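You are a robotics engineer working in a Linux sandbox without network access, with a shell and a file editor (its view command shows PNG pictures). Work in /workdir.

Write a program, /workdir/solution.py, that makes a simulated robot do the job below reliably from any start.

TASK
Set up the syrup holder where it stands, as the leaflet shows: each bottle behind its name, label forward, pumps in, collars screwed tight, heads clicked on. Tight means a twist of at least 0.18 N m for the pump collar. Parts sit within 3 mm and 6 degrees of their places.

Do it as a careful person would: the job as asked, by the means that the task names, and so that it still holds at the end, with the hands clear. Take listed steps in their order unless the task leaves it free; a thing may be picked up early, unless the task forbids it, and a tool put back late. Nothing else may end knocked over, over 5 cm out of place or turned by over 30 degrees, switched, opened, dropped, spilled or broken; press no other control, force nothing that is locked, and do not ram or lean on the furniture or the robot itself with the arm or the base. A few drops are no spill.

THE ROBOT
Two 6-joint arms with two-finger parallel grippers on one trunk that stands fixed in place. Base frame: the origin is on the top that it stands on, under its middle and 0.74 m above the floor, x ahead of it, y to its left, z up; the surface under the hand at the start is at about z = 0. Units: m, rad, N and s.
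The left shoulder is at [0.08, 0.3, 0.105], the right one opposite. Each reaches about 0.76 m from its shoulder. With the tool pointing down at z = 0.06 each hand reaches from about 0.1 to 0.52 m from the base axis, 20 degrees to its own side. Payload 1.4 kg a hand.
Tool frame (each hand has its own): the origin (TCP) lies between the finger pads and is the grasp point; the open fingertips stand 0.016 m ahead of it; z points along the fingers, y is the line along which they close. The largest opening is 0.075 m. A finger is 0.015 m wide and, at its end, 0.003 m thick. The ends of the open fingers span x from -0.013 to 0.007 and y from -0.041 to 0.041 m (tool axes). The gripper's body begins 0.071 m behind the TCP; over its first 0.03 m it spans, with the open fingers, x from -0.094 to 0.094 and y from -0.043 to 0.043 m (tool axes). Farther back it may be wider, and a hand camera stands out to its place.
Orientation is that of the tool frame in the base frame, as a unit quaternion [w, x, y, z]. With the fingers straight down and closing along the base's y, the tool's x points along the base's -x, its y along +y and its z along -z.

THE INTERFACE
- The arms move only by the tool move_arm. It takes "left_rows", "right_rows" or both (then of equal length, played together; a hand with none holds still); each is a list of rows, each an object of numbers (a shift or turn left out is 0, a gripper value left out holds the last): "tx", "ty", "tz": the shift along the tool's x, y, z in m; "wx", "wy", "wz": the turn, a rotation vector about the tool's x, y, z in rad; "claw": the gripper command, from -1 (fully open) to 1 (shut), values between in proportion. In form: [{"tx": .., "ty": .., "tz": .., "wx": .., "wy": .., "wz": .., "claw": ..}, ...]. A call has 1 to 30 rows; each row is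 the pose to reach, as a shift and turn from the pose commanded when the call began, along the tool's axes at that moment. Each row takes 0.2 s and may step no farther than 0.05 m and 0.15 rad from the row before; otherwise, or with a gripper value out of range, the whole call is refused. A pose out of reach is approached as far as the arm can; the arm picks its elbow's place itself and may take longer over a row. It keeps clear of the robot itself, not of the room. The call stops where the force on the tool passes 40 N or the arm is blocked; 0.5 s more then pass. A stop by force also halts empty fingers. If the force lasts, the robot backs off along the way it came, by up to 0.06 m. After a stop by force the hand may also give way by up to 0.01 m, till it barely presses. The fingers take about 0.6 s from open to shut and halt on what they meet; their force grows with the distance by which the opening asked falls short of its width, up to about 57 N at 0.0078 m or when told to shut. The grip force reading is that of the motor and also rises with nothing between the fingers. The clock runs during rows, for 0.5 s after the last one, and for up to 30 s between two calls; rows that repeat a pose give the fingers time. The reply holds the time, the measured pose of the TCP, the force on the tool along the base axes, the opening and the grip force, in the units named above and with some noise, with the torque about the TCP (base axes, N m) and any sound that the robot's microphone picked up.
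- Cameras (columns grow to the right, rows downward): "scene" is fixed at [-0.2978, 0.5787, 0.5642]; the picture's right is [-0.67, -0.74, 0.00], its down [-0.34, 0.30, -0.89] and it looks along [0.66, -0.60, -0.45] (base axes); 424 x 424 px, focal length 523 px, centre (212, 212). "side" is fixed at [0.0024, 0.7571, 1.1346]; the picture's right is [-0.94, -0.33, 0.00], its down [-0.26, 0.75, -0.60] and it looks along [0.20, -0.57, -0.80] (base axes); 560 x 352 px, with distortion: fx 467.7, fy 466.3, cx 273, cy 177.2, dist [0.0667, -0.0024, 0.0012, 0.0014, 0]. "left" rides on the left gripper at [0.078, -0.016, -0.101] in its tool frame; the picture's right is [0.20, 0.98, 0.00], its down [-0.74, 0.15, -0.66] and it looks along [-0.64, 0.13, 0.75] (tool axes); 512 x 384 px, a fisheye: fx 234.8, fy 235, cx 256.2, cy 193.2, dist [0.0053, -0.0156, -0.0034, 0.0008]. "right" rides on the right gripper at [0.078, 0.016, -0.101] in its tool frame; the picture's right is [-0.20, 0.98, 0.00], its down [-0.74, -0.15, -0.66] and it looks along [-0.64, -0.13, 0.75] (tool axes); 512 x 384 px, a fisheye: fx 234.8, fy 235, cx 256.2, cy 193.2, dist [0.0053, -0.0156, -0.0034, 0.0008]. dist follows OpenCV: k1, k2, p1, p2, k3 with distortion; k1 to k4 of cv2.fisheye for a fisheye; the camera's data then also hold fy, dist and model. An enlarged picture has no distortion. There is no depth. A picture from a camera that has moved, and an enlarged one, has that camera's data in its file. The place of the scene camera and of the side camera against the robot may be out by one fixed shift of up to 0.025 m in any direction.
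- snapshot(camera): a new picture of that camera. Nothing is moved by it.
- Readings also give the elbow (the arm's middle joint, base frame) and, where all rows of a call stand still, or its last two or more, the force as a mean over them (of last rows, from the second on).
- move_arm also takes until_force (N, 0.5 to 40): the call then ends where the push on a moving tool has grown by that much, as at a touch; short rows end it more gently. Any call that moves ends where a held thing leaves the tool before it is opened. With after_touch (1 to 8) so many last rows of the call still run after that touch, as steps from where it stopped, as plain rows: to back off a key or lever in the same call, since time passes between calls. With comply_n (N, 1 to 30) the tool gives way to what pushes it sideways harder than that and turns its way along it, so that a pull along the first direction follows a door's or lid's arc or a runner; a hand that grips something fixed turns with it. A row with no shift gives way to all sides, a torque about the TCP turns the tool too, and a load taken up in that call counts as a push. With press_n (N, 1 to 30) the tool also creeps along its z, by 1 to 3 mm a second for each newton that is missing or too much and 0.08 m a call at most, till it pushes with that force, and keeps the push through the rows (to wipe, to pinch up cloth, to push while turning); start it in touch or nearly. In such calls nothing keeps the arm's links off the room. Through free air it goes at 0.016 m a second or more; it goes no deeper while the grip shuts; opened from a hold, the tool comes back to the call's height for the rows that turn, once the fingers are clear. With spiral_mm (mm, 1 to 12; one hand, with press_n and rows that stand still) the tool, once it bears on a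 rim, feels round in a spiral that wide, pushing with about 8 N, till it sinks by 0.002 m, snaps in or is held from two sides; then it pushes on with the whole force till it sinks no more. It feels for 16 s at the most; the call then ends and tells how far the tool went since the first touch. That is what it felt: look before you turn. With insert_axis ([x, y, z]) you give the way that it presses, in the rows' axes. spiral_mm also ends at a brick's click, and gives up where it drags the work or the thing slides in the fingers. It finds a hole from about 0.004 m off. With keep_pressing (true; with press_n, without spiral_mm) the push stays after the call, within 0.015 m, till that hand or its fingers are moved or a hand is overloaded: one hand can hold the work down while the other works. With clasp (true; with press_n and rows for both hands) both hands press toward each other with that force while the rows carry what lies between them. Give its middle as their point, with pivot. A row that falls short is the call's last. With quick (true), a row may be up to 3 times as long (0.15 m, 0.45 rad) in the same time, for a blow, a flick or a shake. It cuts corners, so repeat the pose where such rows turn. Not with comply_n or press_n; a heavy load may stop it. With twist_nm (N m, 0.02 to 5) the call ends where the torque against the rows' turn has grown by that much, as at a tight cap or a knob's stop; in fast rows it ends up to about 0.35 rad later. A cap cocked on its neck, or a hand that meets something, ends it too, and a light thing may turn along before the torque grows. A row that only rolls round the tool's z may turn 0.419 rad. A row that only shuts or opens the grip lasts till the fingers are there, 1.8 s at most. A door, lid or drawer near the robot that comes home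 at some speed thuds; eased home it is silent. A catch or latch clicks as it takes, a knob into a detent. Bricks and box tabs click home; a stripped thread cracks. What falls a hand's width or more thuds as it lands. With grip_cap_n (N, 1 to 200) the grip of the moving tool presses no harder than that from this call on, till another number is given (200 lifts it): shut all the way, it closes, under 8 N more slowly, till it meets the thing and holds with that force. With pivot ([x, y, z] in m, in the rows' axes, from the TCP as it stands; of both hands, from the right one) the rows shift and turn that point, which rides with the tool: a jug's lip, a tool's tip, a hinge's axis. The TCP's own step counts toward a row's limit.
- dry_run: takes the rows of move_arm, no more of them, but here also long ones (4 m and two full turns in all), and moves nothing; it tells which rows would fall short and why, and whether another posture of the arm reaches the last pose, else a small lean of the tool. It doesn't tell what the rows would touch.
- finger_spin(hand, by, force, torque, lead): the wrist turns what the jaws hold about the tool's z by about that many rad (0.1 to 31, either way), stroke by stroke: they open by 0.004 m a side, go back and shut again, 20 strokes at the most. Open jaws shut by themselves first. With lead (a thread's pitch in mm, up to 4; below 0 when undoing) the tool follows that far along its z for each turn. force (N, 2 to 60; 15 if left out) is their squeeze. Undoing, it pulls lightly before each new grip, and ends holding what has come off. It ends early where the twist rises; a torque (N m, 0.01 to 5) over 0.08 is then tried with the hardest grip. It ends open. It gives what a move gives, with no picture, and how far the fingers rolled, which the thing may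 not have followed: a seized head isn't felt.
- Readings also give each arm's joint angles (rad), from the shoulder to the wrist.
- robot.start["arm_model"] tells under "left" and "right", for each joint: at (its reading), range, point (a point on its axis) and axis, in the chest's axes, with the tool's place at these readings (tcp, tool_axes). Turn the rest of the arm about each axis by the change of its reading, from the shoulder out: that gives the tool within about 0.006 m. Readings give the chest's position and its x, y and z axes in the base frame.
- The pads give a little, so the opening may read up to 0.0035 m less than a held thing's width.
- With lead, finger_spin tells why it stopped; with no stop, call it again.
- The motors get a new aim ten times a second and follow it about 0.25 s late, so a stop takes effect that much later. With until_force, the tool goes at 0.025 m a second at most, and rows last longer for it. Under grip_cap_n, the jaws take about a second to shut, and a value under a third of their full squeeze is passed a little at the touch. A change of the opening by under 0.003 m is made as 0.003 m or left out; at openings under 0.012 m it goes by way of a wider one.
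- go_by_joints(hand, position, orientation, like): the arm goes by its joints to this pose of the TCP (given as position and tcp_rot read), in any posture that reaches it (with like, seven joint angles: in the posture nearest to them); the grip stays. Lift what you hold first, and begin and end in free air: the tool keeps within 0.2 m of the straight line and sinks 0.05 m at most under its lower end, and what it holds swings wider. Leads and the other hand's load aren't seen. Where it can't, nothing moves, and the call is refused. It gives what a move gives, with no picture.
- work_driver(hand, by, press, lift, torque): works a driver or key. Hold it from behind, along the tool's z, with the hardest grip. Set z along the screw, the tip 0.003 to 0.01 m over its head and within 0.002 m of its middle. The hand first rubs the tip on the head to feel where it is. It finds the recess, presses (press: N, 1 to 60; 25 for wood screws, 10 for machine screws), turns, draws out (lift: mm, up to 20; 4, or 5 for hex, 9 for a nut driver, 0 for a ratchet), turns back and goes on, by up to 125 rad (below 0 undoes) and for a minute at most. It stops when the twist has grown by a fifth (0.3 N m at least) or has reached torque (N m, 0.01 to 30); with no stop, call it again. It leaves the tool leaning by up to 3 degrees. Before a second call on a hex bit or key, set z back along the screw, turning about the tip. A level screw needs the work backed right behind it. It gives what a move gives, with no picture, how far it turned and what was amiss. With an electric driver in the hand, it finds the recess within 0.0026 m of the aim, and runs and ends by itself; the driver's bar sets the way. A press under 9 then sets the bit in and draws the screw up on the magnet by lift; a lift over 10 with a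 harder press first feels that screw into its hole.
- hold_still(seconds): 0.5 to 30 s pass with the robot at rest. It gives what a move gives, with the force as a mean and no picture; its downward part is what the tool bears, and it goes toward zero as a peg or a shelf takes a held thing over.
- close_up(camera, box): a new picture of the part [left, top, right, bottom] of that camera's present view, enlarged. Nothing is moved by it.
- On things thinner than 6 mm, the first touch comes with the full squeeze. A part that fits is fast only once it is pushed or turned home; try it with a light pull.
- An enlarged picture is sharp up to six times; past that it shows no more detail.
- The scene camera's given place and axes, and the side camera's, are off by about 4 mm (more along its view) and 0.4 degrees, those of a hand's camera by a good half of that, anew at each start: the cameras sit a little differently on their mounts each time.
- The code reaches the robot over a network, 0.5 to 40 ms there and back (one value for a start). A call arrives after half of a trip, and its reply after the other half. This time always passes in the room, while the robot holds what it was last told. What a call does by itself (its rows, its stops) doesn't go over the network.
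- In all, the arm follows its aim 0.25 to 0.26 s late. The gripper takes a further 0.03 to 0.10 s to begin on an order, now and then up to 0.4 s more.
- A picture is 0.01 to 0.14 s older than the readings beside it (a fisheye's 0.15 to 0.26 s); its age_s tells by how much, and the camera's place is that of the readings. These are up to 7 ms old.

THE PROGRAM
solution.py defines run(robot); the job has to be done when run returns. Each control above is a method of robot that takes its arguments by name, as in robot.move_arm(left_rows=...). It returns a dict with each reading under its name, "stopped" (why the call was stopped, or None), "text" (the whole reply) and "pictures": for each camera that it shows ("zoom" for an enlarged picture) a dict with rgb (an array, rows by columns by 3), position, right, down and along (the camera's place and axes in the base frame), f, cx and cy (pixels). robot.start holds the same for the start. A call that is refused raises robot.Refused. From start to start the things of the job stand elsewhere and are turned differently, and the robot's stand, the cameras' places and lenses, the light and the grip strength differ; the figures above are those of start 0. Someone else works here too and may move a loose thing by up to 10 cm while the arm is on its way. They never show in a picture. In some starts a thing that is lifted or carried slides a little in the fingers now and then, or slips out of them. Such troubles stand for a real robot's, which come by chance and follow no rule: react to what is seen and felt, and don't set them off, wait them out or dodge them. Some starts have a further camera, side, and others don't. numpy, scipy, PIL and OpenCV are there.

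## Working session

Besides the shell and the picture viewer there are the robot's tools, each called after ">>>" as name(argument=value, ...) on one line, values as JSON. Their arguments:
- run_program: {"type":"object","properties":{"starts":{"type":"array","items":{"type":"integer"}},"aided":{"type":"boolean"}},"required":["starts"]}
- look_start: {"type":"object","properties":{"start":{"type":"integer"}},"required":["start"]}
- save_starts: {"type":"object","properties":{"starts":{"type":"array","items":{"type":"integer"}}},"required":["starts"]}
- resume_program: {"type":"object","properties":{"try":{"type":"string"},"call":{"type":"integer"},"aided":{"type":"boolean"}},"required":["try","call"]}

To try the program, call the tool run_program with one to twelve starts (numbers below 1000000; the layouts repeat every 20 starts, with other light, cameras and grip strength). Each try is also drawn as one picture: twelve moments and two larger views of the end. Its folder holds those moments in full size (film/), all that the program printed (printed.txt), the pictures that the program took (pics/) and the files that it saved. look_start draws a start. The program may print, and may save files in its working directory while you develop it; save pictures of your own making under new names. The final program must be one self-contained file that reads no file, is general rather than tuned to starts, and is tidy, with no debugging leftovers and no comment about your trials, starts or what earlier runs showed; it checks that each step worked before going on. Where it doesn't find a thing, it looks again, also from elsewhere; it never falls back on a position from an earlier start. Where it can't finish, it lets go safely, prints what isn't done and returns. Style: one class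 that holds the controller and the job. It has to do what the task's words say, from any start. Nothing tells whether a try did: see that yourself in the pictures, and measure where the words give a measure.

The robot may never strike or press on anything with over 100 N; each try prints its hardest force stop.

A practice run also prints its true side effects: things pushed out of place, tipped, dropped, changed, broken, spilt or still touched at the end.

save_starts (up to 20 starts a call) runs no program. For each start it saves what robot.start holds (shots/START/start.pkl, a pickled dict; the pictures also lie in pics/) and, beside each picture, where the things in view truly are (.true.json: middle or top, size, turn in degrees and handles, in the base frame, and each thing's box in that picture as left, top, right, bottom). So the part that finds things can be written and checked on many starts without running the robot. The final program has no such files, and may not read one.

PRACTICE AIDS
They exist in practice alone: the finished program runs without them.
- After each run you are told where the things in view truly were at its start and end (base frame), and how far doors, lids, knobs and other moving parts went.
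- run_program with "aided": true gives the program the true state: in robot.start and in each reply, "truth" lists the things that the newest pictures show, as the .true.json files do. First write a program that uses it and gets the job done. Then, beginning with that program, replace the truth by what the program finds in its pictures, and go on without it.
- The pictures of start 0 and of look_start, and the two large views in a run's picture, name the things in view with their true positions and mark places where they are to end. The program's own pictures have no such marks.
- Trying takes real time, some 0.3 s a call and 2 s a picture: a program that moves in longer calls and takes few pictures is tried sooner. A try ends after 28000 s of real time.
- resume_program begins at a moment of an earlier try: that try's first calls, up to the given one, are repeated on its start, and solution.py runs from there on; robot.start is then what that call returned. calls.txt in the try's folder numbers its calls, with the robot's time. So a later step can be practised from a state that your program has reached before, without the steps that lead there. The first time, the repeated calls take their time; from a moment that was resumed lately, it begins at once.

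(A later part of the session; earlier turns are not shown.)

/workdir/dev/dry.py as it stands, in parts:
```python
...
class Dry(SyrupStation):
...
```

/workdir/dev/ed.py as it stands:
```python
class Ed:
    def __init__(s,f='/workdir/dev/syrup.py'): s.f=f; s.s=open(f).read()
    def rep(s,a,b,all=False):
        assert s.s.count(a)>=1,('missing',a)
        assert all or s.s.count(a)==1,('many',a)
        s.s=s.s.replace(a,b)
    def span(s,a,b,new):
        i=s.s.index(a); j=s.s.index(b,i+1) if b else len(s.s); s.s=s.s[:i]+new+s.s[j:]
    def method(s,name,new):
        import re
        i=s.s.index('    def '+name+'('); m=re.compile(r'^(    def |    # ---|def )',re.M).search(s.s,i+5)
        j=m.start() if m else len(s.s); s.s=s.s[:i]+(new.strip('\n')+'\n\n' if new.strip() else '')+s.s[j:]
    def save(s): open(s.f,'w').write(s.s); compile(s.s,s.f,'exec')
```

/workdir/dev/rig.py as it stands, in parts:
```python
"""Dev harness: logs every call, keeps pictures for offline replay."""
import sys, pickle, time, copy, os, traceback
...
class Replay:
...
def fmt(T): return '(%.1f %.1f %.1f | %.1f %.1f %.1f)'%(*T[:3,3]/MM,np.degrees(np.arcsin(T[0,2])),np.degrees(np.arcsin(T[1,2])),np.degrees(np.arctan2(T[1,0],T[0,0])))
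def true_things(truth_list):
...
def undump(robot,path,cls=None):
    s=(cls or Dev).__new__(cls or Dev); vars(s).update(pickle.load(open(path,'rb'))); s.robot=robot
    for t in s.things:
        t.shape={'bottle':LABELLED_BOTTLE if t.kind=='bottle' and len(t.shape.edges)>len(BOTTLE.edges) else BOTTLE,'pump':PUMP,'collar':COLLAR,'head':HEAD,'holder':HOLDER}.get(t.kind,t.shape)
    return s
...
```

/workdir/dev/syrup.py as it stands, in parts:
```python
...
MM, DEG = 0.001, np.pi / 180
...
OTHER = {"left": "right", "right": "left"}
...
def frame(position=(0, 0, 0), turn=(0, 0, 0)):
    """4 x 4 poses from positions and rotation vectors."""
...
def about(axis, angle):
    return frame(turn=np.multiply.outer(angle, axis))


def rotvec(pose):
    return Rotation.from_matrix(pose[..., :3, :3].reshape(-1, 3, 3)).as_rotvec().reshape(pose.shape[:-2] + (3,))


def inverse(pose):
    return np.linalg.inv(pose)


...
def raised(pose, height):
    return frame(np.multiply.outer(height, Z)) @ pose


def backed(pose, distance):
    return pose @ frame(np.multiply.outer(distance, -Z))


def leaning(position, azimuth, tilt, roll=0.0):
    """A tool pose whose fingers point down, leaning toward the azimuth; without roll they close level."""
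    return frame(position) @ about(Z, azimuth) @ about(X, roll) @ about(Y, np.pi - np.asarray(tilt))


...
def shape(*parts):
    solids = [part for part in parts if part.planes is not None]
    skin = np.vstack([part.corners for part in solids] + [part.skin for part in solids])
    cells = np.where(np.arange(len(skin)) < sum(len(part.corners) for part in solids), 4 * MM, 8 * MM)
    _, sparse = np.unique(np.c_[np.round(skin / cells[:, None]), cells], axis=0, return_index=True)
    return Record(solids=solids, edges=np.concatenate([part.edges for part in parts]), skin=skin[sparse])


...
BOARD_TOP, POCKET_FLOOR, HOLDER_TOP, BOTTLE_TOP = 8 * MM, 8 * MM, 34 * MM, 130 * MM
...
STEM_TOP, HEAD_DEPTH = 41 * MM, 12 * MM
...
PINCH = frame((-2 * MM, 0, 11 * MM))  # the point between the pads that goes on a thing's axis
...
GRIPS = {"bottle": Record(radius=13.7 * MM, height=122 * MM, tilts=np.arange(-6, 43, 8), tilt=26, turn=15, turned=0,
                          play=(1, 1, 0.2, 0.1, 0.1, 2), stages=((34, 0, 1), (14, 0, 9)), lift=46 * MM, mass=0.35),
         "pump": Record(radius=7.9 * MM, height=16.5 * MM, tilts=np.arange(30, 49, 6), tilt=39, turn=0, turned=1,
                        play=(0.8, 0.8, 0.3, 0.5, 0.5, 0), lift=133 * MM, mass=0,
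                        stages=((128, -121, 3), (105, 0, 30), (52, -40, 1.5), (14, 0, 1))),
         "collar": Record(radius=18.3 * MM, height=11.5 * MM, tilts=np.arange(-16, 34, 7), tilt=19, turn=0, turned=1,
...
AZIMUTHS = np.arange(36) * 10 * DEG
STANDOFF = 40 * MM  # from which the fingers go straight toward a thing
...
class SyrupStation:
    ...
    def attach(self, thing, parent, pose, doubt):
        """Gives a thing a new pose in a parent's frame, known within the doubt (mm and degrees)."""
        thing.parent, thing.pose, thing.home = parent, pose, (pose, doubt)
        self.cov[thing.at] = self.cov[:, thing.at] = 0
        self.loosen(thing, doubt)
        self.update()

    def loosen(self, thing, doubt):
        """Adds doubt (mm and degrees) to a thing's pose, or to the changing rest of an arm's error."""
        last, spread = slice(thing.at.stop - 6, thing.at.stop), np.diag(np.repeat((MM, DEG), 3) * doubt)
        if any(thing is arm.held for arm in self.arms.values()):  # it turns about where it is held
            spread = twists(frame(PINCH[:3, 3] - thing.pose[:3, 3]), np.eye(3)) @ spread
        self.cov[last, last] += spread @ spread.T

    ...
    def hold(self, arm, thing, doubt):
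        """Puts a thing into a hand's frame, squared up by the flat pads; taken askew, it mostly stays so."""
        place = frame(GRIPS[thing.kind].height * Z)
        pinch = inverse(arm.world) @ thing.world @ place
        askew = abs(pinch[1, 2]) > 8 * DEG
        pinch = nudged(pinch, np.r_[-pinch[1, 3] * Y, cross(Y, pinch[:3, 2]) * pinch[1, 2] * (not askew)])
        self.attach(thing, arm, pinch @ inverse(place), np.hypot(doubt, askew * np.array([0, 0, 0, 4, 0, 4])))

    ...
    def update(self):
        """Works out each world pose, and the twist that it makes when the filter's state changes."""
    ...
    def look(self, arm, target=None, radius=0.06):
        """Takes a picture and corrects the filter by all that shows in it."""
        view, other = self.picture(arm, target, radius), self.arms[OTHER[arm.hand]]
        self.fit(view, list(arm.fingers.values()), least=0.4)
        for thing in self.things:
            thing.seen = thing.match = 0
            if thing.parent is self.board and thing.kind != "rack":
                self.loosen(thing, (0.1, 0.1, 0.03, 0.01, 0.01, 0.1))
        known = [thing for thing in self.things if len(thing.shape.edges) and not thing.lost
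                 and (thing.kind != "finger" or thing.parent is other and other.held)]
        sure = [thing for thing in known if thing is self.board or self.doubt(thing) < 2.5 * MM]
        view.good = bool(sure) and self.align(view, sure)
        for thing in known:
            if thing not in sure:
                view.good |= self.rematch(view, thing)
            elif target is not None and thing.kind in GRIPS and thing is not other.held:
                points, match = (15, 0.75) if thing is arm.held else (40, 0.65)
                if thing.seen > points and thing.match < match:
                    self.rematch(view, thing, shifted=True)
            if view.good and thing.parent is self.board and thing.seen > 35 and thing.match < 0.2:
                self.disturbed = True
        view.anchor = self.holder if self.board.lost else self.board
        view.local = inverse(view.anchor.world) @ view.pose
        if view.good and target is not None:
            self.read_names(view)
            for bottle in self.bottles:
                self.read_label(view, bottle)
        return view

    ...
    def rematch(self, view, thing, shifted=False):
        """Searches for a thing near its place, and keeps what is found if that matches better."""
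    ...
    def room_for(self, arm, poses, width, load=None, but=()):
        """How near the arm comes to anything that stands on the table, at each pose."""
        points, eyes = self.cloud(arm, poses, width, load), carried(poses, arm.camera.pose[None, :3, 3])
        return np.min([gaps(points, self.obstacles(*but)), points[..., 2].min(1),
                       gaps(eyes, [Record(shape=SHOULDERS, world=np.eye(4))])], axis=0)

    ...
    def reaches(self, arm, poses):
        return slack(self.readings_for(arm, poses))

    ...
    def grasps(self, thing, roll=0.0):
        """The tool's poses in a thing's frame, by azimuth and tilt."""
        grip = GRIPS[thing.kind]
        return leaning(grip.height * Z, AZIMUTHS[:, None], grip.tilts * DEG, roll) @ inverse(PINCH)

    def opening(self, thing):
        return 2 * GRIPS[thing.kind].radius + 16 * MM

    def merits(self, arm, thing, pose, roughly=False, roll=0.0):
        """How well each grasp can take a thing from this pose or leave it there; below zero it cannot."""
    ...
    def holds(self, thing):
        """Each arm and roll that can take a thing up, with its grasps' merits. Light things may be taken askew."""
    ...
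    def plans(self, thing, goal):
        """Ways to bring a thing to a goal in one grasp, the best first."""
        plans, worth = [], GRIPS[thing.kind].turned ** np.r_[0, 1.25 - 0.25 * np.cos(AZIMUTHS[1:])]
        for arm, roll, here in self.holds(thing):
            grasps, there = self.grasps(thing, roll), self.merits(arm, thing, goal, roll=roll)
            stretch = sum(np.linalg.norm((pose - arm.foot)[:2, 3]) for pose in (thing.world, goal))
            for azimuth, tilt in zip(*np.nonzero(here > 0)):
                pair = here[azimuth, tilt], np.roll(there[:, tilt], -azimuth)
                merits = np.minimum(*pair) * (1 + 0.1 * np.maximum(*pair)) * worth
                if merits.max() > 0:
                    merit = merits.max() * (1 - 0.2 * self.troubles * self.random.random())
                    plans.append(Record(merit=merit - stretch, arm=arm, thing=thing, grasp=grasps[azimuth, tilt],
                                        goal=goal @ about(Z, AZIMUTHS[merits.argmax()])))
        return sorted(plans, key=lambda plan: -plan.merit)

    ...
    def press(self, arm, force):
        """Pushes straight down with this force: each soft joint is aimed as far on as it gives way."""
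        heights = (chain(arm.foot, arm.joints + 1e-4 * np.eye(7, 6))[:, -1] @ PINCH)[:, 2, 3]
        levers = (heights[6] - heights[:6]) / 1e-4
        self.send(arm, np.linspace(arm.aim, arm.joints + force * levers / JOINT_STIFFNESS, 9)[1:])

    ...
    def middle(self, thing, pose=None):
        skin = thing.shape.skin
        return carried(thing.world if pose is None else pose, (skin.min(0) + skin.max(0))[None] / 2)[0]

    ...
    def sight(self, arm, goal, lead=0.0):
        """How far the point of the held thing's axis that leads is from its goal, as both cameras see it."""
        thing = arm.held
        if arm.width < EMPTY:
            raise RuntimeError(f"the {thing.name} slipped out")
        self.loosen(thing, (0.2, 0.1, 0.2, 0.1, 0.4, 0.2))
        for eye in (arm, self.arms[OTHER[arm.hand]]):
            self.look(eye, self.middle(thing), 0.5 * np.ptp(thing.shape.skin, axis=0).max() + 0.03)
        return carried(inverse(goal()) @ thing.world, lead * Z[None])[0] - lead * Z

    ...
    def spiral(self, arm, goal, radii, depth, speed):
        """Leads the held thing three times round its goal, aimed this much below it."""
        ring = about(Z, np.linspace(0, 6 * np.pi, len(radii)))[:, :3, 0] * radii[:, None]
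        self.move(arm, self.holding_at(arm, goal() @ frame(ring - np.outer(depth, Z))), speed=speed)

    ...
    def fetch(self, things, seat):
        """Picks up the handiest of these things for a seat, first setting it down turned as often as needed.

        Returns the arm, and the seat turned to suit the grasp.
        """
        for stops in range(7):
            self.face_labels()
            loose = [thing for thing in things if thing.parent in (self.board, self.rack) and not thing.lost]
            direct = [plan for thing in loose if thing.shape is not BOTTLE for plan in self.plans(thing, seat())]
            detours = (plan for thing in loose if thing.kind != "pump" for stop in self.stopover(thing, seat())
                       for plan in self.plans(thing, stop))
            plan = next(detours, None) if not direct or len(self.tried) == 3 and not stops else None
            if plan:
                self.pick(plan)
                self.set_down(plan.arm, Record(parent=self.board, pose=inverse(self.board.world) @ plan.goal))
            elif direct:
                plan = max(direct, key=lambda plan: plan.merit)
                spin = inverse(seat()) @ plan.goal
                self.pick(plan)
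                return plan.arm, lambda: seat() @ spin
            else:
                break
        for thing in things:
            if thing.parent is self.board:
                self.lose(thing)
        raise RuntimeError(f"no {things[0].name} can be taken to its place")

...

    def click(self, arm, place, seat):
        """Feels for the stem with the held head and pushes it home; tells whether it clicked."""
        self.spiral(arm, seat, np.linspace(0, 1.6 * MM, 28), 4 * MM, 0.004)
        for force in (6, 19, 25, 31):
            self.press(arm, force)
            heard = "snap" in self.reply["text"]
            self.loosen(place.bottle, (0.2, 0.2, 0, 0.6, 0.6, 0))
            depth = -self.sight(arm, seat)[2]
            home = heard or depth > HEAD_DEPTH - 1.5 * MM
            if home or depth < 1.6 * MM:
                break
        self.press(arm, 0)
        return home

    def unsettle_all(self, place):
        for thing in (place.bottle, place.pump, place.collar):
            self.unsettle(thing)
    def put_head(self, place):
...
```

View /workdir/pics/m.png

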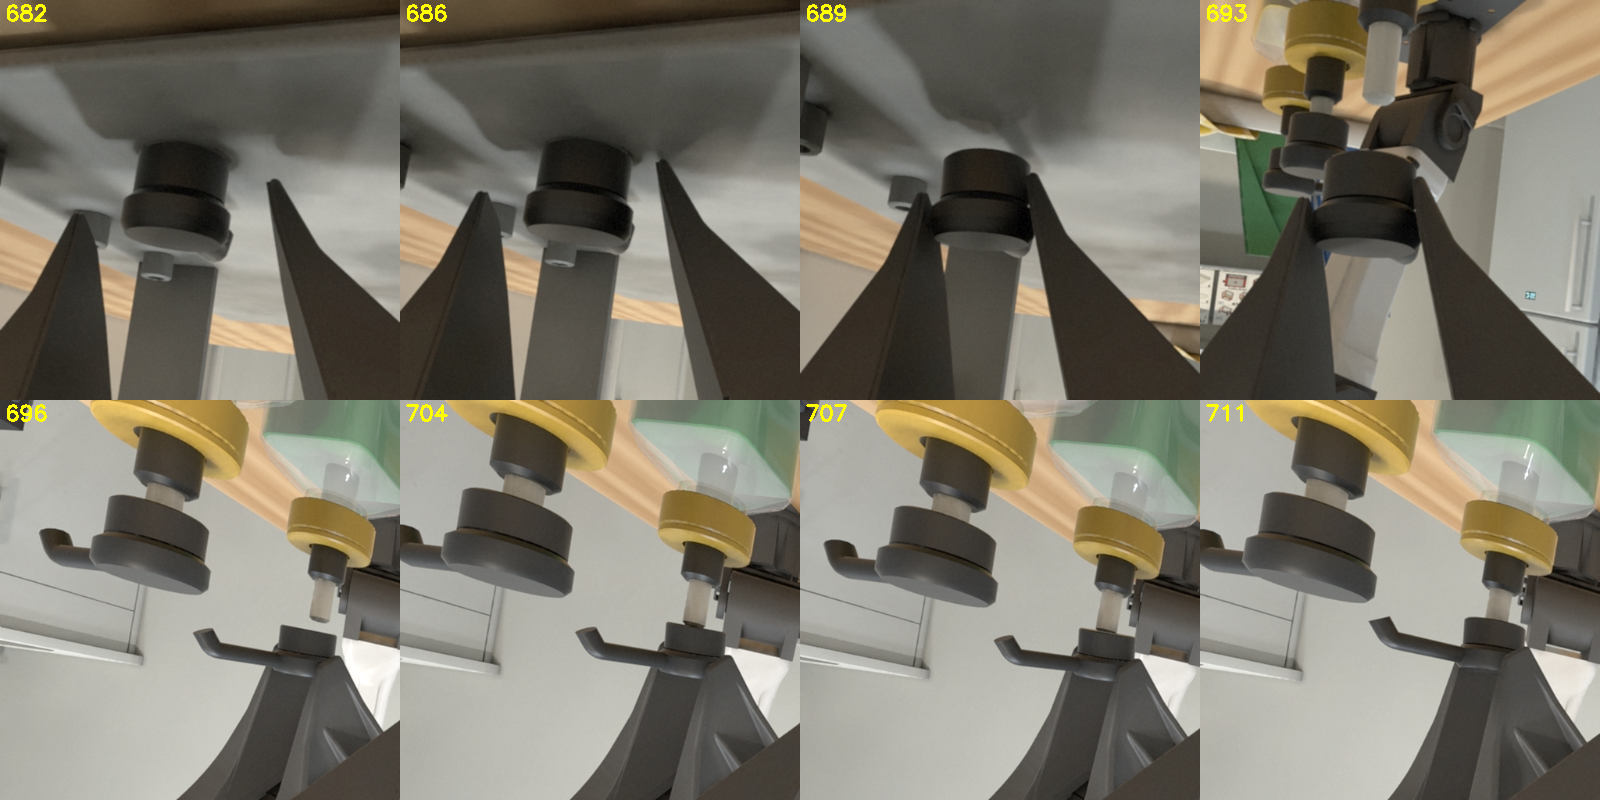

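```bash
cd /workdir/dev; export OMP_NUM_THREADS=1 OPENBLAS_NUM_THREADS=1; cat > q32.py <<'E'
from dry import *
# for each layout: the best level / rolled merit at the source of each head and collar, with bottles already in the holder
for n in range(20):
    s=Dry(n)
    for p,b,u in zip(s.places,s.bottles,s.pumps):
        s.attach(b,s.holder,frame((0,p.y,POCKET_FLOOR)),(0,)*6); s.attach(u,b,frame(BOTTLE_TOP*Z),(0,)*6)
    out=[]
    for t in s.collars+s.heads:
        h=list(s.holds(t))
        lv=max([m.max() for a,r,m in h if r==0],default=-1); ro=max([m.max()*5 for a,r,m in h if r],default=-1)
        out.append('%s %.2f/%.2f'%(t.kind[0],lv,ro))
    print(n,*out,sep='  ')
E
python q32.py
```

```text
0  c 0.94/0.47  c 1.00/0.49  c 1.00/0.49  h 1.00/0.97  h 0.96/0.97  h 0.24/0.96
1  c 0.91/0.48  c 1.00/0.49  c 1.00/0.49  h 0.97/0.97  h 0.96/0.90  h 0.24/0.96
2  c 0.99/0.48  c 1.00/0.49  c 1.00/0.49  h 0.99/0.89  h 0.90/0.97  h 0.24/0.96
3  c 0.99/0.48  c 1.00/0.49  c 1.00/0.49  h 1.00/0.96  h 0.96/0.78  h 0.24/0.96
4  c 0.99/0.48  c 1.00/0.49  c 1.00/0.49  h 1.00/0.96  h 0.65/0.78  h 0.57/0.48
5  c 0.99/0.48  c 1.00/0.49  c 1.00/0.49  h 1.00/0.88  h 0.96/0.78  h -1.00/0.48
6  c 0.99/0.48  c 1.00/0.49  c 1.00/0.49  h 1.00/0.96  h 0.96/0.78  h -1.00/0.48
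7  c 1.00/0.48  c 1.00/0.49  c 1.00/0.49  h 1.00/0.96  h 0.96/0.78  h 0.24/0.96
8  c 0.99/0.48  c 1.00/0.49  c 1.00/0.49  h 1.00/0.96  h 0.99/0.95  h 0.24/0.96
9  c 0.28/0.41  c 0.99/0.48  c 1.00/0.49  h 1.00/0.97  h 0.96/0.91  h -1.00/0.48
10  c 0.99/0.45  c 1.00/0.49  c 1.00/0.49  h 1.00/0.97  h 0.91/0.78  h 0.24/0.96
11  c 1.00/0.48  c 1.00/0.49  c 1.00/0.49  h 1.00/0.96  h 0.96/0.78  h 0.24/0.96
12  c 0.99/0.48  c 1.00/0.49  c 1.00/0.49  h 1.00/0.96  h 0.96/0.78  h 0.24/0.96
13  c 0.99/0.48  c 1.00/0.49  c 1.00/0.49  h 1.00/0.96  h 0.96/0.78  h 0.24/0.96
14  c 1.00/0.48  c 1.00/0.49  c 1.00/0.49  h 1.00/0.88  h 0.88/0.78  h 0.24/0.96
15  c 0.99/0.48  c 1.00/0.49  c 1.00/0.49  h 1.00/0.96  h 0.96/0.78  h 0.24/0.96
16  c 0.99/0.48  c 1.00/0.49  c 1.00/0.49  h 1.00/0.96  h 0.96/0.78  h 0.24/0.96
17  c 1.00/0.48  c 1.00/0.49  c 1.00/0.49  h 0.93/0.92  h 0.96/0.78  h 0.24/0.96
18  c 0.99/0.48  c 1.00/0.49  c 1.00/0.49  h 1.00/0.96  h 0.96/0.78  h 0.24/0.96
19  c 0.99/0.48  c 1.00/0.49  c 1.00/0.49  h 1.00/0.96  h 0.96/0.78  h 0.24/0.96
```

```bash
cd /workdir/dev; export OMP_NUM_THREADS=1 OPENBLAS_NUM_THREADS=1; cat > q33.py <<'E'
from dry import *
np.set_printoptions(linewidth=200)
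for n in eval(sys.argv[1]):
    s=Dry(n)
    for p,b,u in zip(s.places,s.bottles,s.pumps):
        s.attach(b,s.holder,frame((0,p.y,POCKET_FLOOR)),(0,)*6); s.attach(u,b,frame(BOTTLE_TOP*Z),(0,)*6)
    t=s.heads[2]
    for o in s.heads[:2]: o.lost=True
    arm=s.arms['right']; yaw=rotvec(t.world)[2]/DEG
    print(n,fmt(t.world))
    tools=t.world@s.grasps(t)
    st=np.array([tools,backed(tools,STANDOFF/2),backed(tools,STANDOFF),raised(tools,.018)])
    reach=s.reaches(arm,st).min(0)
    room=np.min([s.room_for(arm,x.reshape(-1,4,4),s.opening(t),but=(t,s.board)).reshape(36,-1) for x in st],0)
    for a in range(36):
        az=(a*10+yaw+180)%360-180
        if reach[a].max()>.07: print('%4d %s'%(az,'S' if abs(np.sin(AZIMUTHS[a]))>.55 else ' '),' '.join('%5.2f/%3d'%(r,m/MM) for r,m in zip(reach[a],room[a])))
E
python q33.py "[3,9,6]"
```

```text
3 (344.0 -170.5 8.0 | 0.0 0.0 90.0)
  90    0.31/ -1  0.38/ -1  0.43/ -1  0.48/ -1  0.53/  4  0.56/  4  0.58/  4  0.58/  4  0.48/  4
 100    0.34/-19  0.39/-14  0.42/ -7  0.45/  0  0.46/ -2  0.46/ -2  0.45/ -2  0.36/ -3  0.24/ -3
 110    0.38/-16  0.40/ -7  0.41/ -2  0.41/ -3  0.39/ -2  0.37/ -3  0.27/ -3  0.15/ -3  0.03/ -3
 120    0.42/-13  0.41/ -3  0.40/  1  0.37/ -3  0.28/ -2  0.19/ -3  0.08/ -3 -0.04/ -3 -0.16/ -3
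 130 S  0.44/-12  0.37/ -3  0.29/  0  0.20/ -3  0.11/ -2  0.01/ -3 -0.10/ -3 -0.20/ -3 -0.32/-12
 140 S  0.26/-12  0.19/ -5  0.11/ -1  0.02/ -2 -0.07/ -3 -0.16/ -3 -0.26/ -3 -0.35/-10 -0.45/-34
-100    0.09/  5  0.02/  3 -0.05/  1 -0.14/  0 -0.22/ -2 -0.30/ -3 -0.39/ -3 -0.48/ -3 -0.56/ -3
 -90    0.28/  4  0.21/  4  0.13/  4  0.04/  4 -0.05/  4 -0.14/  4 -0.24/  1 -0.34/ -1 -0.44/ -1
 -80    0.45/ -2  0.39/ -3  0.31/ -3  0.22/ -3  0.12/ -2  0.02/ -2 -0.08/ -2 -0.19/ -7 -0.30/-18
 -70    0.42/ -3  0.41/ -3  0.40/ -3  0.37/ -3  0.30/ -6  0.20/ -9  0.10/ -7 -0.02/-13 -0.14/-20
 -60    0.38/ -3  0.40/ -3  0.41/ -3  0.41/ -6  0.40/-22  0.38/-21  0.29/-23  0.17/-24  0.05/-22
 -50 S  0.34/ -3  0.39/ -3  0.42/ -4  0.45/-16  0.47/-21  0.47/-24  0.46/-25  0.38/-25  0.26/-25
 -40 S  0.30/ -3  0.37/ -3  0.44/ -7  0.49/-17  0.53/-23  0.57/-24  0.59/-23  0.60/-20  0.51/-19
 -30 S  0.27/ -3  0.36/ -3  0.45/ -4  0.52/-13  0.59/-16  0.66/-15  0.65/-11  0.59/ -5  0.53/-17
 -20 S  0.24/ -3  0.35/ -3  0.45/ -3  0.55/ -3  0.65/ -3  0.67/ -2  0.58/  0  0.50/ -9  0.42/-17
 -10 S  0.21/ -3  0.34/ -3  0.46/ -3  0.58/ -3  0.69/ -3  0.63/ -2  0.53/  2  0.42/  0  0.32/ -3
   0 S  0.19/ -3  0.33/ -3  0.47/ -3  0.60/ -3  0.72/ -3  0.60/ -1  0.48/  9  0.37/ 13  0.25/ 13
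  10 S  0.18/ -3  0.33/ -3  0.47/ -3  0.61/ -3  0.71/ -3  0.58/ -2  0.45/  2  0.33/ 13  0.20/ 13
  20 S  0.17/ -3  0.33/ -3  0.47/ -3  0.62/ -3  0.71/ -3  0.57/ -2  0.44/  0  0.31/  8  0.18/ 13
  30 S  0.17/ -3  0.33/ -3  0.47/ -3  0.62/ -3  0.71/ -3  0.57/ -2  0.44/ -3  0.31/  4  0.18/ 13
  40 S  0.18/ -3  0.33/ -3  0.47/ -3  0.61/ -3  0.71/ -3  0.58/ -2  0.46/ -3  0.33/  2  0.21/ 11
  50 S  0.20/ -3  0.33/ -3  0.47/ -3  0.60/ -3  0.72/ -3  0.60/ -3  0.49/ -3  0.37/  0  0.26/  8
  60    0.22/ -3  0.34/ -3  0.46/ -3  0.58/ -3  0.69/ -3  0.64/ -3  0.53/ -3  0.43/  0  0.33/  4
  70    0.24/ -3  0.35/ -3  0.45/ -3  0.55/ -3  0.64/ -3  0.67/ -3  0.59/ -3  0.51/  0  0.43/  2
  80    0.27/ -3  0.36/ -3  0.44/ -3  0.52/ -3  0.59/ -2  0.65/  0  0.66/ -2  0.60/  0  0.54/  2
9 (314.5 -133.5 8.0 | 0.0 0.0 -92.0)
 -91    0.08/ -3  0.02/ -3 -0.06/ -3 -0.15/ -3 -0.23/ -3 -0.32/ -3 -0.40/ -3 -0.49/ -3 -0.58/ -3
 -81    0.27/ -3  0.20/ -3  0.12/ -3  0.03/ -3 -0.06/ -3 -0.16/ -3 -0.26/ -3 -0.36/ -3 -0.46/ -3
 -71    0.45/ -3  0.38/ -3  0.30/ -3  0.20/ -3  0.11/ -3  0.01/ -3 -0.10/ -3 -0.21/ -3 -0.32/ -3
 -61    0.42/ -3  0.42/ -3  0.40/ -3  0.37/ -3  0.29/ -3  0.19/ -8  0.08/-13 -0.04/-13 -0.16/-13
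 -51 S  0.39/ -3  0.40/ -3  0.41/ -3  0.41/ -3  0.40/ -7  0.37/-13  0.27/-19  0.15/-21  0.02/-23
 -41 S  0.35/ -3  0.39/ -3  0.43/ -3  0.45/ -6  0.46/-22  0.47/-24  0.45/-24  0.36/-25  0.23/-25
 -31 S  0.31/ -3  0.38/ -3  0.44/ -3  0.49/ -5  0.53/-20  0.56/-20  0.58/-20  0.58/-19  0.47/-19
 -21 S  0.28/ -3  0.37/ -3  0.45/ -3  0.52/ -3  0.59/ -3  0.65/ -3  0.63/ -3  0.57/ -3  0.51/-11
 -11 S  0.25/ -3  0.36/ -3  0.46/ -3  0.55/ -3  0.64/ -3  0.64/ -3  0.56/ -3  0.48/ -2  0.40/  4
  -1 S  0.23/ -3  0.35/ -3  0.47/ -3  0.58/ -3  0.69/ -3  0.61/ -2  0.50/ -3  0.40/  2  0.30/ 11
   8 S  0.21/ -3  0.34/ -3  0.47/ -3  0.60/ -3  0.69/ -3  0.58/ -3  0.46/ -3  0.34/ -3  0.23/  7
  18 S  0.20/ -3  0.34/ -3  0.48/ -3  0.61/ -3  0.68/ -3  0.56/ -3  0.43/ -3  0.31/ -3  0.18/  0
  28 S  0.19/ -3  0.34/ -3  0.48/ -3  0.62/ -3  0.68/ -3  0.55/ -3  0.42/ -3  0.29/ -3  0.16/ -2
  38 S  0.19/ -3  0.34/ -3  0.48/ -3  0.62/ -3  0.68/ -3  0.55/ -3  0.41/ -3  0.29/ -3  0.16/ -2
  48 S  0.20/ -3  0.34/ -3  0.48/ -3  0.61/ -3  0.68/ -3  0.56/ -3  0.43/ -3  0.30/ -3  0.18/ -2
  58    0.21/ -3  0.34/ -3  0.47/ -3  0.60/ -3  0.69/ -3  0.58/ -3  0.46/ -3  0.34/ -3  0.23/ -3
  68    0.23/ -3  0.35/ -3  0.47/ -3  0.58/ -3  0.69/ -3  0.61/ -3  0.50/ -3  0.40/ -3  0.30/ -3
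  78    0.25/ -3  0.36/ -3  0.46/ -3  0.55/ -3  0.64/ -3  0.64/ -3  0.56/ -3  0.47/ -3  0.40/ -3
  88    0.28/ -3  0.37/ -3  0.45/ -3  0.52/ -3  0.59/ -3  0.65/ -3  0.62/ -3  0.56/ -3  0.51/ -3
  98    0.31/ -3  0.38/ -3  0.44/ -3  0.49/ -3  0.53/ -3  0.56/ -3  0.58/ -3  0.59/ -3  0.48/ -3
 108    0.35/ -3  0.39/ -3  0.43/ -3  0.45/ -3  0.47/ -3  0.47/ -3  0.46/ -3  0.37/ -3  0.24/ -3
 118    0.38/ -3  0.40/ -3  0.41/ -3  0.41/ -3  0.40/ -3  0.38/ -3  0.27/ -3  0.16/ -3  0.03/ -4
 128 S  0.42/ -2  0.42/ -3  0.40/ -3  0.38/ -3  0.29/ -3  0.19/ -3  0.08/ -3 -0.03/ -4 -0.16/-25
 138 S  0.46/  4  0.39/ -3  0.30/ -3  0.21/ -3  0.12/ -3  0.02/ -3 -0.09/ -5 -0.20/-18 -0.32/-39
 148 S  0.28/  2  0.21/  3  0.12/ -3  0.03/ -3 -0.06/ -3 -0.15/ -8 -0.25/-19 -0.35/-32 -0.45/-59
 158 S  0.09/ -5  0.02/ -1 -0.06/  0 -0.14/ -3 -0.23/-10 -0.31/-22 -0.40/-32 -0.49/-46 -0.57/-67
6 (357.6 -154.0 8.0 | 0.0 0.0 65.0)
  65    0.19/ -3  0.32/ -3  0.44/ -3  0.56/ -3  0.67/ -3  0.72/ -3  0.62/ -3  0.52/ -3  0.42/ -2
  75    0.22/ -3  0.33/ -3  0.43/ -3  0.53/ -3  0.62/ -3  0.71/ -3  0.68/ -3  0.60/ -3  0.53/ -3
  85    0.25/ -3  0.34/ -3  0.42/ -3  0.50/ -3  0.56/ -3  0.62/ -3  0.67/ -3  0.70/ -3  0.59/ -3
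  95    0.29/ -3  0.36/ -3  0.41/ -3  0.46/ -3  0.50/ -3  0.52/ -3  0.54/ -3  0.54/ -3  0.44/ -3
 105 S  0.33/-14  0.37/-11  0.40/ -8  0.42/ -6  0.43/ -3  0.42/ -3  0.41/ -3  0.32/ -3  0.20/ -3
 115 S  0.38/-20  0.39/-13  0.39/ -7  0.38/ -3  0.36/ -3  0.32/ -3  0.22/ -3  0.11/ -3 -0.01/ -3
 125 S  0.42/-16  0.40/ -9  0.38/ -3  0.32/ -3  0.23/ -3  0.14/ -3  0.03/ -3 -0.08/ -3 -0.19/-12
 135 S  0.37/-12  0.30/ -2  0.23/ -3  0.14/ -3  0.05/ -3 -0.04/ -3 -0.14/ -3 -0.24/-14 -0.35/-36
 145 S  0.18/-12  0.12/ -3  0.05/ -3 -0.04/ -3 -0.12/ -3 -0.21/ -3 -0.30/ -8 -0.39/-26 -0.48/-52
 -95    0.14/ -3  0.08/ -3  0.00/ -3 -0.08/ -3 -0.16/ -3 -0.24/ -3 -0.33/ -3 -0.42/ -3 -0.51/ -3
 -85    0.32/ -3  0.26/ -3  0.18/ -3  0.10/ -3  0.01/ -3 -0.08/ -3 -0.18/ -3 -0.28/ -3 -0.38/ -3
 -75 S  0.43/ -3  0.41/ -3  0.36/ -3  0.28/ -3  0.19/ -3  0.09/ -3 -0.01/ -3 -0.12/ -8 -0.23/-13
 -65 S  0.39/ -3  0.39/ -3  0.39/ -3  0.37/ -3  0.34/ -3  0.28/ -3  0.18/ -6  0.07/-22 -0.06/-23
 -55 S  0.34/ -3  0.38/ -3  0.40/ -3  0.41/ -5  0.41/-17  0.40/-17  0.37/-24  0.27/-24  0.15/-24
 -45 S  0.30/ -3  0.36/ -3  0.41/ -3  0.45/-12  0.48/-20  0.50/-21  0.51/-22  0.49/-23  0.38/-22
 -35 S  0.26/ -3  0.35/ -3  0.42/ -7  0.49/-18  0.55/-25  0.60/-24  0.64/-23  0.67/-24  0.59/-23
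 -25 S  0.23/ -3  0.33/ -3  0.43/ -7  0.52/-18  0.61/-24  0.69/-22  0.70/-18  0.63/-12  0.56/-16
 -15 S  0.19/ -3  0.32/ -3  0.44/ -3  0.55/ -6  0.66/ -9  0.73/ -8  0.63/ -5  0.54/ -4  0.45/-17
  -5 S  0.17/ -3  0.31/ -3  0.44/ -3  0.58/ -3  0.70/ -3  0.70/ -2  0.58/  0  0.47/ -9  0.36/-10
   5 S  0.15/ -3  0.30/ -3  0.45/ -3  0.59/ -3  0.74/ -3  0.67/ -2  0.54/  0  0.42/  4  0.29/  4
  15 S  0.13/ -3  0.30/ -3  0.45/ -3  0.60/ -3  0.76/ -3  0.65/ -2  0.52/ -3  0.38/  1  0.25/  9
  25 S  0.13/ -3  0.29/ -3  0.45/ -3  0.61/ -3  0.76/ -3  0.65/ -3  0.51/ -3  0.37/ -2  0.23/  3
  35    0.13/ -3  0.29/ -3  0.45/ -3  0.61/ -3  0.76/ -3  0.65/ -3  0.51/ -3  0.38/ -3  0.24/  0
  45    0.14/ -3  0.30/ -3  0.45/ -3  0.60/ -3  0.74/ -3  0.66/ -3  0.53/ -3  0.41/ -3  0.28/ -2
  55    0.16/ -3  0.31/ -3  0.45/ -3  0.58/ -3  0.71/ -3  0.69/ -3  0.57/ -3  0.45/ -3  0.34/ -2
```

```bash
cd /workdir/dev; cat > q34.py <<'E'
import sys,glob,re,numpy as np
rows=[]
for d in sorted(sum([glob.glob('/workdir/runs/'+p) for p in sys.argv[1:]],[])):
    try: L=open(d+'/trace.txt').read().split('\n')
    except: continue
    on=False; cur=None; ms=[]; last=None
    for l in L:
        if l.startswith('####'): on='put_head' in l
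        if not on: continue
        if l.startswith('  look'):
            m=re.findall(r'hea (\d+):([\d.]+)',l); ms=ms[-1:]+['%s:%s'%m[0] if m else '-']
        m=re.match(r'  press (\d+) (\d+)',l)
        if m and m[2]=='6': cur=[d[-12:],m[1],'pre',*pre]; rows.append(cur)
        if m and cur is not None:
            if m[2]=='0': cur=None
            else: cur.append('|%s'%m[2])
        if 'snap' in l and cur is not None: cur.append('SNAP')
        if l.startswith('  off'):
            o=np.array(l.split('[')[1].split(']')[0].split(),float); pre=list(ms)
            if cur is not None and 'SNAP' not in cur: cur+=['%.1f/%.1f'%(np.hypot(*o[:2]),-o[2]),*ms]
            elif cur is not None: cur+=['%.1f/%.1f'%(np.hypot(*o[:2]),-o[2])]
ok=[r for r in rows if 'SNAP' in r]; bad=[r for r in rows if 'SNAP' not in r]
print(len(ok),len(bad))
for r in bad: print(*r)
print('ok:')
def lat(r): return float(r[r.index('|6')+1].split('/')[0]) if r[r.index('|6')+1][0].isdigit() else 0
def low(r): return min(float(x.split(':')[1]) for x in r[3:5]+r[7:9] if ':' in x)
for r in sorted(ok,key=lat)[-8:]: print(*r)
print()
for r in sorted(ok,key=low)[:10]: print(*r)
import collections
print(collections.Counter(r[r.index('SNAP')+1] for r in ok))
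print(np.percentile([[float(x) for x in r[-1].split('/')] for r in ok],[0,5,50,95,100],axis=0))
E
python q34.py '03[5-7]*' '04*'
```

```text
125 31
035_start168 659 pre 28:1.00 55:0.80 |6 5.9/-0.3 28:0.89 55:0.78
035_start168 740 pre 33:0.94 40:0.88 |6 2.8/-0.7 33:0.94 41:0.83
035_start203 639 pre 28:1.00 37:0.89 |6 0.4/-0.2 28:1.00 37:0.92
035_start212 603 pre 29:1.00 60:0.75 |6 3.4/-0.4 29:1.00 60:0.75
035_start216 671 pre 30:1.00 - |6 0.4/-0.0 30:1.00 -
035_start217 638 pre 31:0.94 33:0.97 |6 0.7/-0.2 31:0.94 33:0.91
035_start217 650 pre 33:0.91 37:0.95 |6 3.8/-1.2 33:0.94 33:0.91
035_start217 662 pre 33:0.94 37:0.92 |6 0.2/0.1 32:0.94 33:0.91
035_start217 675 pre 33:0.94 32:0.97 |6 1.9/-1.3 33:0.94 33:0.91
035_start217 780 pre 32:0.97 38:0.97 |6 3.7/-0.8 32:0.97 38:0.92
036_start221 776 pre 45:0.74 61:0.77 |6 0.9/0.2 27:0.85 59:0.78
036_start221 824 pre 28:1.00 - |6 1.0/0.1 28:1.00 -
036_start225 561 pre 27:1.00 56:0.80 |6 0.8/0.6 27:1.00 57:0.84
036_start225 704 pre 48:0.60 34:0.74 |6 1.4/-2.2 31:0.60 34:0.62
036_start225 719 pre 41:0.60 35:0.69 |6 4.8/-1.3 29:0.67 34:0.79
036_start225 731 pre 30:0.70 34:0.82 |6 3.3/-1.5 46:0.63 35:0.74
036_start227 542 pre 28:1.00 61:0.74 |6 0.8/0.6 28:1.00 61:0.74
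036_start230 542 pre 28:0.82 28:0.96 |6 0.8/0.9 28:0.93 22:0.91
036_start235 630 pre 28:1.00 15:1.00 |6 1.0/0.5 28:1.00 15:1.00
036_start239 595 pre 33:0.97 31:0.90 |6 0.6/-0.3 33:1.00 25:0.96
037_start229 58 pre 41:0.98 - |6 2.6/0.6 41:0.98 -
042_start242 683 pre 28:1.00 30:0.97 |6 1.9/0.3 28:1.00 30:0.97
042_start246 651 pre 29:1.00 57:0.81 |6 5.2/-0.5 29:1.00 57:0.82
042_start248 591 pre 28:1.00 60:0.75 |6 1.0/0.3 27:1.00 60:0.73
042_start249 713 pre 20:0.74 32:0.66 |6 3.3/1.4 28:0.56 33:0.58
042_start249 725 pre 20:0.70 34:0.74 |6 1.3/1.4 18:0.58 34:0.56
043_start265 627 pre 43:0.86 26:0.81 |6 4.4/-0.5 43:0.88 19:1.00
043_start269 702 pre 26:0.50 50:0.22 |6 1.5/2.2 35:0.38 49:0.27 |19 1.0/1.5 27:0.59 53:0.47
043_start269 736 pre - 59:0.15 |6 3.1/3.1 15:0.47 59:0.19 |19 2.9/3.1 15:0.13 59:0.14 |25 9.3/3.8 22:0.50 65:0.02 |31 15.6/4.9 24:0.71 70:0.06
043_start269 761 pre 15:0.60 66:0.12 |6 2.3/4.3 20:0.40 66:0.09 |19 2.1/3.9 15:0.60 66:0.15 |25 3.0/4.5 15:0.47 64:0.05 |31 82.8/125.0 19:0.53 -
043_start274 627 pre 33:0.94 31:0.87 |6 0.4/0.3 32:0.97 32:0.78
ok:
042_start243 547 pre 28:0.96 26:0.88 |6 1.1/3.1 28:1.00 33:0.73 SNAP |19 0.7/12.0
043_start274 596 pre 41:0.98 23:0.96 |6 1.1/3.6 40:0.95 25:0.96 SNAP |19 0.7/12.2
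037_start229 162 pre 42:0.93 31:0.68 |6 1.2/3.7 42:0.88 31:0.84 SNAP |19 0.8/12.2
042_start248 676 pre 26:0.96 25:0.72 |6 1.3/3.5 24:0.96 26:0.69 SNAP |19 1.4/12.7
035_start213 585 pre 34:1.00 - |6 2.5/3.5 34:1.00 - SNAP |19 2.0/12.8
036_start230 586 pre 42:0.98 - |6 2.5/3.9 43:0.98 - SNAP |19 1.8/12.2
036_start221 839 pre 28:1.00 - |6 2.6/4.1 28:1.00 - SNAP |19 2.2/12.5
037_start229 70 pre 41:0.98 - |6 3.6/4.9 41:0.98 - SNAP |19 3.6/13.7

036_start234 593 pre 27:0.96 56:0.61 |6 0.2/3.1 28:0.96 57:0.74 SNAP |19 1.4/12.6
042_start243 635 pre 29:0.97 32:0.62 |6 0.3/4.0 25:1.00 33:0.79 SNAP |19 0.7/12.5
043_start269 594 pre 33:1.00 21:0.62 |6 0.7/2.9 33:1.00 21:0.67 SNAP |19 0.5/12.2
035_start168 707 pre 43:0.95 57:0.79 |6 0.1/2.8 43:0.95 57:0.68 SNAP |19 0.3/12.0
036_start239 638 pre 33:1.00 36:0.83 |6 0.2/3.5 31:0.97 37:0.68 SNAP |19 0.2/12.0
037_start229 162 pre 42:0.93 31:0.68 |6 1.2/3.7 42:0.88 31:0.84 SNAP |19 0.8/12.2
035_start165 777 pre 29:0.97 36:0.86 |6 0.5/4.0 28:0.96 36:0.69 SNAP |19 1.0/12.9
042_start248 676 pre 26:0.96 25:0.72 |6 1.3/3.5 24:0.96 26:0.69 SNAP |19 1.4/12.7
043_start270 532 pre 44:0.70 65:0.71 |6 0.2/3.7 29:0.97 61:0.72 SNAP |19 0.3/12.0
043_start276 572 pre 45:0.91 59:0.71 |6 0.2/3.4 45:0.91 57:0.84 SNAP |19 0.1/12.4
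Counter({'|19': 124, '|25': 1})
[[ 0.   11.3 ]
 [ 0.1  11.7 ]
 [ 0.3  12.1 ]
 [ 1.38 12.68]
 [ 3.6  13.7 ]]
```

```bash
cd /workdir/dev; export OMP_NUM_THREADS=1 OPENBLAS_NUM_THREADS=1; cat > q35.py <<'E'
from rig import *
run='/workdir/runs/043_start269'
r=Replay(run); r.n=676; r.k=sum(len(l[2]['pictures']) for l in r.log[:676])
class Stop(Exception): pass
class T(Dev):
    loud=True
    def look(s,arm,target=None,radius=.06):
        v=super().look(arm,target,radius)
        h=s.arms['right'].held
        if h:
            print('     truth',[fmt(p) for n,p in true_things(s.robot.truth) if n=='head' and p[1,3]<.02], 'holder',fmt(s.holder.world))
        if s.robot.n in (691,696):
            keep=s.cov.copy(),h.pose,[a.error for a in s.arms.values()],[t.pose for t in s.things]
            for doubt in ((3,.4,3,1.5,6,1.5),(5,.5,5,4,15,4),(4,.5,4,8,8,8)):
                for k in range(2):
                    h.match=0; s.hold(h.parent,h,doubt); ok=s.rematch(v,h); print(doubt,ok,h.seen,'%.2f'%h.match,fmt(h.world))
                    s.cov=keep[0].copy()
                    for a,e in zip(s.arms.values(),keep[2]): a.error=e
                    for t,p in zip(s.things,keep[3]): t.pose=p
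                    s.update()
            if s.robot.n==696: raise Stop
        return v
import __main__
s=undump(r,run+'/s676.pkl',T); s.focus=s.heads
try: s.put_head(s.places[2])
except Stop: pass
E
python q35.py 2>&1 | cut -c1-170 | tail -50
```

```text
  look 679 r W ok hea 56:0.89
  look 680 r Z ok hea 57:0.82
  look 682 r Z ok hea 56:0.82
  look 684 r Z ok hea 56:0.64
  look 686 r Z ok hea 56:0.71
  look 689 r Z BAD hea 29:0.48 held(313.5 -124.2 19.2 | 0.6 8.8 -88.7)
     truth ['(317.5 -130.5 20.0 | 0.0 0.0 -92.0)'] holder (203.5 49.9 8.0 | 0.1 -0.0 1.5)
  look 691 l W ok hea 59:0.78 hea 66:0.91 held(208.7 -30.4 208.2 | 1.9 -0.9 -38.9)
     truth ['(217.5 -33.2 208.0 | 0.0 0.0 -52.0)'] holder (203.2 50.1 7.9 | 0.0 -0.0 1.4)
(3, 0.4, 3, 1.5, 6, 1.5) True 63 0.78 (208.2 -30.6 207.6 | 2.5 -4.3 -36.4)
(3, 0.4, 3, 1.5, 6, 1.5) True 63 0.79 (208.3 -30.4 207.6 | 2.4 -4.6 -37.4)
(5, 0.5, 5, 4, 15, 4) True 65 0.77 (208.8 -29.3 207.2 | 1.3 -7.4 -36.1)
(5, 0.5, 5, 4, 15, 4) True 63 0.71 (208.2 -30.5 207.8 | 2.6 -2.9 -39.7)
(4, 0.5, 4, 8, 8, 8) True 65 0.83 (208.6 -29.5 206.8 | 2.9 -6.4 -42.5)
(4, 0.5, 4, 8, 8, 8) True 65 0.83 (208.8 -29.3 207.0 | 2.1 -6.9 -36.5)
  look 692 r W ok van 36:0.44 hea 17:0.29 hea 20:0.60 held(208.1 -30.4 206.9 | 2.0 -1.6 -32.9)
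     truth ['(216.5 -33.2 208.0 | 0.0 0.0 -52.0)'] holder (202.9 50.7 8.1 | 0.1 -0.0 1.5)
  look 693 r Z ok van 29:0.34 hea 19:0.56 hea 20:0.50 held(207.7 -30.0 206.4 | 1.7 -1.0 -32.9)
     truth ['(216.5 -33.2 208.0 | 0.0 0.0 -52.0)'] holder (203.0 50.8 8.1 | 0.0 0.0 1.3)
  look 695 r Z ok hea 20:0.54 hea 16:0.88 held(203.2 -17.4 190.4 | -0.2 -0.7 -49.2)
     truth ['(211.3 -24.6 194.0 | 0.0 0.0 -70.0)'] holder (202.8 50.5 8.2 | 0.0 -0.0 1.5)
  look 696 l Z ok hea 52:0.19 hea 66:0.85 held(203.3 -21.6 191.0 | 0.1 0.4 -50.7)
     truth ['(211.3 -24.6 194.0 | 0.0 0.0 -70.0)'] holder (202.9 50.6 8.1 | 0.0 -0.0 1.5)
(3, 0.4, 3, 1.5, 6, 1.5) True 44 0.95 (202.4 -23.3 193.6 | -0.0 -4.2 -64.6)
(3, 0.4, 3, 1.5, 6, 1.5) True 44 0.98 (202.4 -23.3 193.7 | 0.2 -4.0 -64.3)
(5, 0.5, 5, 4, 15, 4) True 44 0.95 (202.6 -23.0 193.6 | -0.4 -4.5 -65.2)
(5, 0.5, 5, 4, 15, 4) True 48 0.94 (203.3 -22.0 193.2 | -3.0 -6.9 -66.1)
(4, 0.5, 4, 8, 8, 8) True 43 0.95 (202.8 -22.6 193.6 | -0.9 -4.9 -66.2)
(4, 0.5, 4, 8, 8, 8) True 44 0.95 (202.8 -22.7 193.6 | -0.9 -4.9 -66.0)
```

```bash
cd /workdir/dev; cat > e44.py <<'E'
from ed import *
e=Ed()
e.rep('''            elif target is not None and thing.kind in GRIPS and thing is not other.held:
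                points, match = (15, 0.75) if thing is arm.held else (40, 0.65)
''','''            elif target is not None and thing.kind in (("head",) if thing is other.held else GRIPS):
                points, match = (15, 0.75) if thing is arm.held else (20, 0.55) if thing is other.held else (40, 0.65)
''')
e.rep('''        """The tool's poses in a thing's frame, by azimuth and tilt."""
        grip = GRIPS[thing.kind]
        return leaning(grip.height * Z, AZIMUTHS[:, None], grip.tilts * DEG, roll) @ inverse(PINCH)
''','''        """The tool's poses in a thing's frame, by azimuth and tilt. A roll lowers one finger, so it grips higher."""
        grip = GRIPS[thing.kind]
        return leaning((grip.height + 0.01 * abs(roll)) * Z, AZIMUTHS[:, None], grip.tilts * DEG, roll) @ inverse(PINCH)
''')
e.rep('''                                        goal=goal @ about(Z, AZIMUTHS[merits.argmax()])))''',
'''                                        roll=roll, goal=goal @ about(Z, AZIMUTHS[merits.argmax()])))''')
e.rep('''        """Picks up the handiest of these things for a seat, first setting it down turned as often as needed.
''','''        """Picks up the handiest of these things for a seat, first setting it down until it can be taken level.
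''')
e.rep('''            detours = (plan for thing in loose''','''            level = [plan for plan in direct if not plan.roll]
            detours = (plan for thing in loose''')
e.rep("next(detours, None) if not direct or len","next(detours, None) if not level or len")
e.rep("plan = max(direct, key=lambda plan: plan.merit)","plan = max(level or direct, key=lambda plan: plan.merit)")
e.rep('''        for eye in (arm, self.arms[OTHER[arm.hand]]):
            self.look(eye, self.middle(thing), 0.5 * np.ptp(thing.shape.skin, axis=0).max() + 0.03)
        return''','''        thing.trust = 1
        for eye in (arm, self.arms[OTHER[arm.hand]]):
            self.look(eye, self.middle(thing), 0.5 * np.ptp(thing.shape.skin, axis=0).max() + 0.03)
            thing.trust = min(thing.trust, thing.match if thing.seen > 20 else 1)
        return''')
e.method('click','''    def click(self, arm, place, seat):
        """Feels for the stem with the held head and, while it is seen to be on it, pushes; tells whether it clicked."""
        self.spiral(arm, seat, np.linspace(0, 1.6 * MM, 28), 4 * MM, 0.004)
        for force in (6, 19, 25, 31):
            self.press(arm, force)
            heard = "snap" in self.reply["text"]
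            self.loosen(place.bottle, (0.2, 0.2, 0, 0.6, 0.6, 0))
            *aside, depth = -self.sight(arm, seat)
            threaded = (1.6 * MM < depth < HEAD_DEPTH + 3 * MM and np.hypot(*aside) < 4 * MM
                        and arm.held.trust > 0.5 - 0.1 * self.troubles)
            home = heard or threaded and depth > HEAD_DEPTH - 1.5 * MM
            if home or not threaded:
                break
        self.press(arm, 0)
        return home
''')
e.save()
E
python e44.py; awk 'length>120' syrup.py; export OMP_NUM_THREADS=1 OPENBLAS_NUM_THREADS=1; sed -n 1,60p dry2.py;  (timeout 550 python dry3.py "range(0,8)" "[9]" > /tmp/d1.txt 2>&1 &) ; timeout 550 python dry3.py "range(0,10)" "[5,6]" > /tmp/d2.txt 2>&1; sleep 15; cat /tmp/d1.txt /tmp/d2.txt
```

```text
"""Dry runs on made-up layouts, with the retries."""
from dry import *
import syrup
class Made(Dry):
    def __init__(s,seed,boards):
        super().__init__(18); r=np.random.default_rng(seed); x,y=boards[seed%len(boards)]
        s.board.pose=frame((x*MM,y*MM,.008)); s.update(); s.tag='%d,%d'%(x,y)
        s.reply={'stopped':None,'left_grip_force':0,'right_grip_force':0}
        for t in s.bottles+s.collars+s.heads:
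            if r.random()<(.45 if t.kind!='collar' else .3):
                for k in range(30):
                    mid=np.array((-.0155,0,0))*(t.kind=='head')
                    p=t.pose@frame(mid); p=nudged(p,(*r.uniform(-.02,.02,2),0,0,0,r.uniform(-3.14,3.14)))@frame(-mid)
                    pts=carried(p,t.shape.skin)
                    if gaps(carried(s.board.world,pts)[None],s.obstacles(t,s.board))[0]>.008: t.pose=p; s.update(); break
    def attempt(s,step,*place):
        syrup.print=lambda t:s.out.append('['+t.replace('Trouble: ','')+']')
        ok=SyrupStation.attempt(s,step,*place)
        if not ok: s.out.append('GAVEUP'); dump(s,'/tmp/g%s.pkl'%s.seed)
        return ok
    def begin(s):
        s.troubles=0; s.rise(); s.places[0].bottle,s.places[1].bottle,s.places[2].bottle=s.bottles
    def survey(s):
        s.tour()
        for t in s.things: t.lost=False
        for b in s.bottles: b.faces[0]=1
    def route(s,*a):
        p=super().route(*a)
        if p is None: s.out.append('noroute')
        return p
if __name__=='__main__':
    for n in eval(sys.argv[1]):
        s=Made(n,eval(sys.argv[2])); s.seed=n; t=time.time()
        try: s.work()
        except Exception as x: s.out.append('CRASH %r'%x); traceback.print_exc()
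        print(n,s.tag,'%.0fs'%(time.time()-t),*s.out,flush=True)
0 L9 111s | hea:r59/33 hea:r37/30 | hea:r89/33 hea:l-20/40 hea:l-20/40 | hea:r92/42 hea:r80/33 hea:l-40/40 hea:r57/30
1 L9 123s | hea:r70/33 hea:r49/33 hea:l-30/40 | hea:r89/33 hea:l-20/40 hea:l-30/33 | hea:r92/42 hea:r80/33 hea:l-40/33 hea:l-57/30
2 L9 125s | hea:r59/33 hea:r37/30 | hea:r89/33 hea:l-19/40 hea:l-30/33 | hea:r92/42 hea:r80/33 hea:l-39/33 hea:l-57/30
3 L9 124s | hea:r59/33 hea:r37/30 | hea:r89/33 hea:l-19/40 hea:l-20/40 | hea:r92/42 hea:r69/33 hea:l-40/40 hea:r57/30
0 L5 102s | hea:l-30/26 noroute | hea:r20/33 | hea:r-17/42 hea:r0/47
1 L6 90s | hea:r20/40 | hea:r20/33 | hea:r2/42 hea:r9/47
2 L5 102s | hea:l-30/26 | hea:r20/33 | hea:r-17/42 hea:r0/47
3 L6 86s | hea:r20/40 | hea:r20/33 | hea:r2/42 hea:r9/47
4 L5 101s | hea:r9/47 | hea:r39/33 hea:r20/40 | hea:r-17/42 hea:r0/47
```

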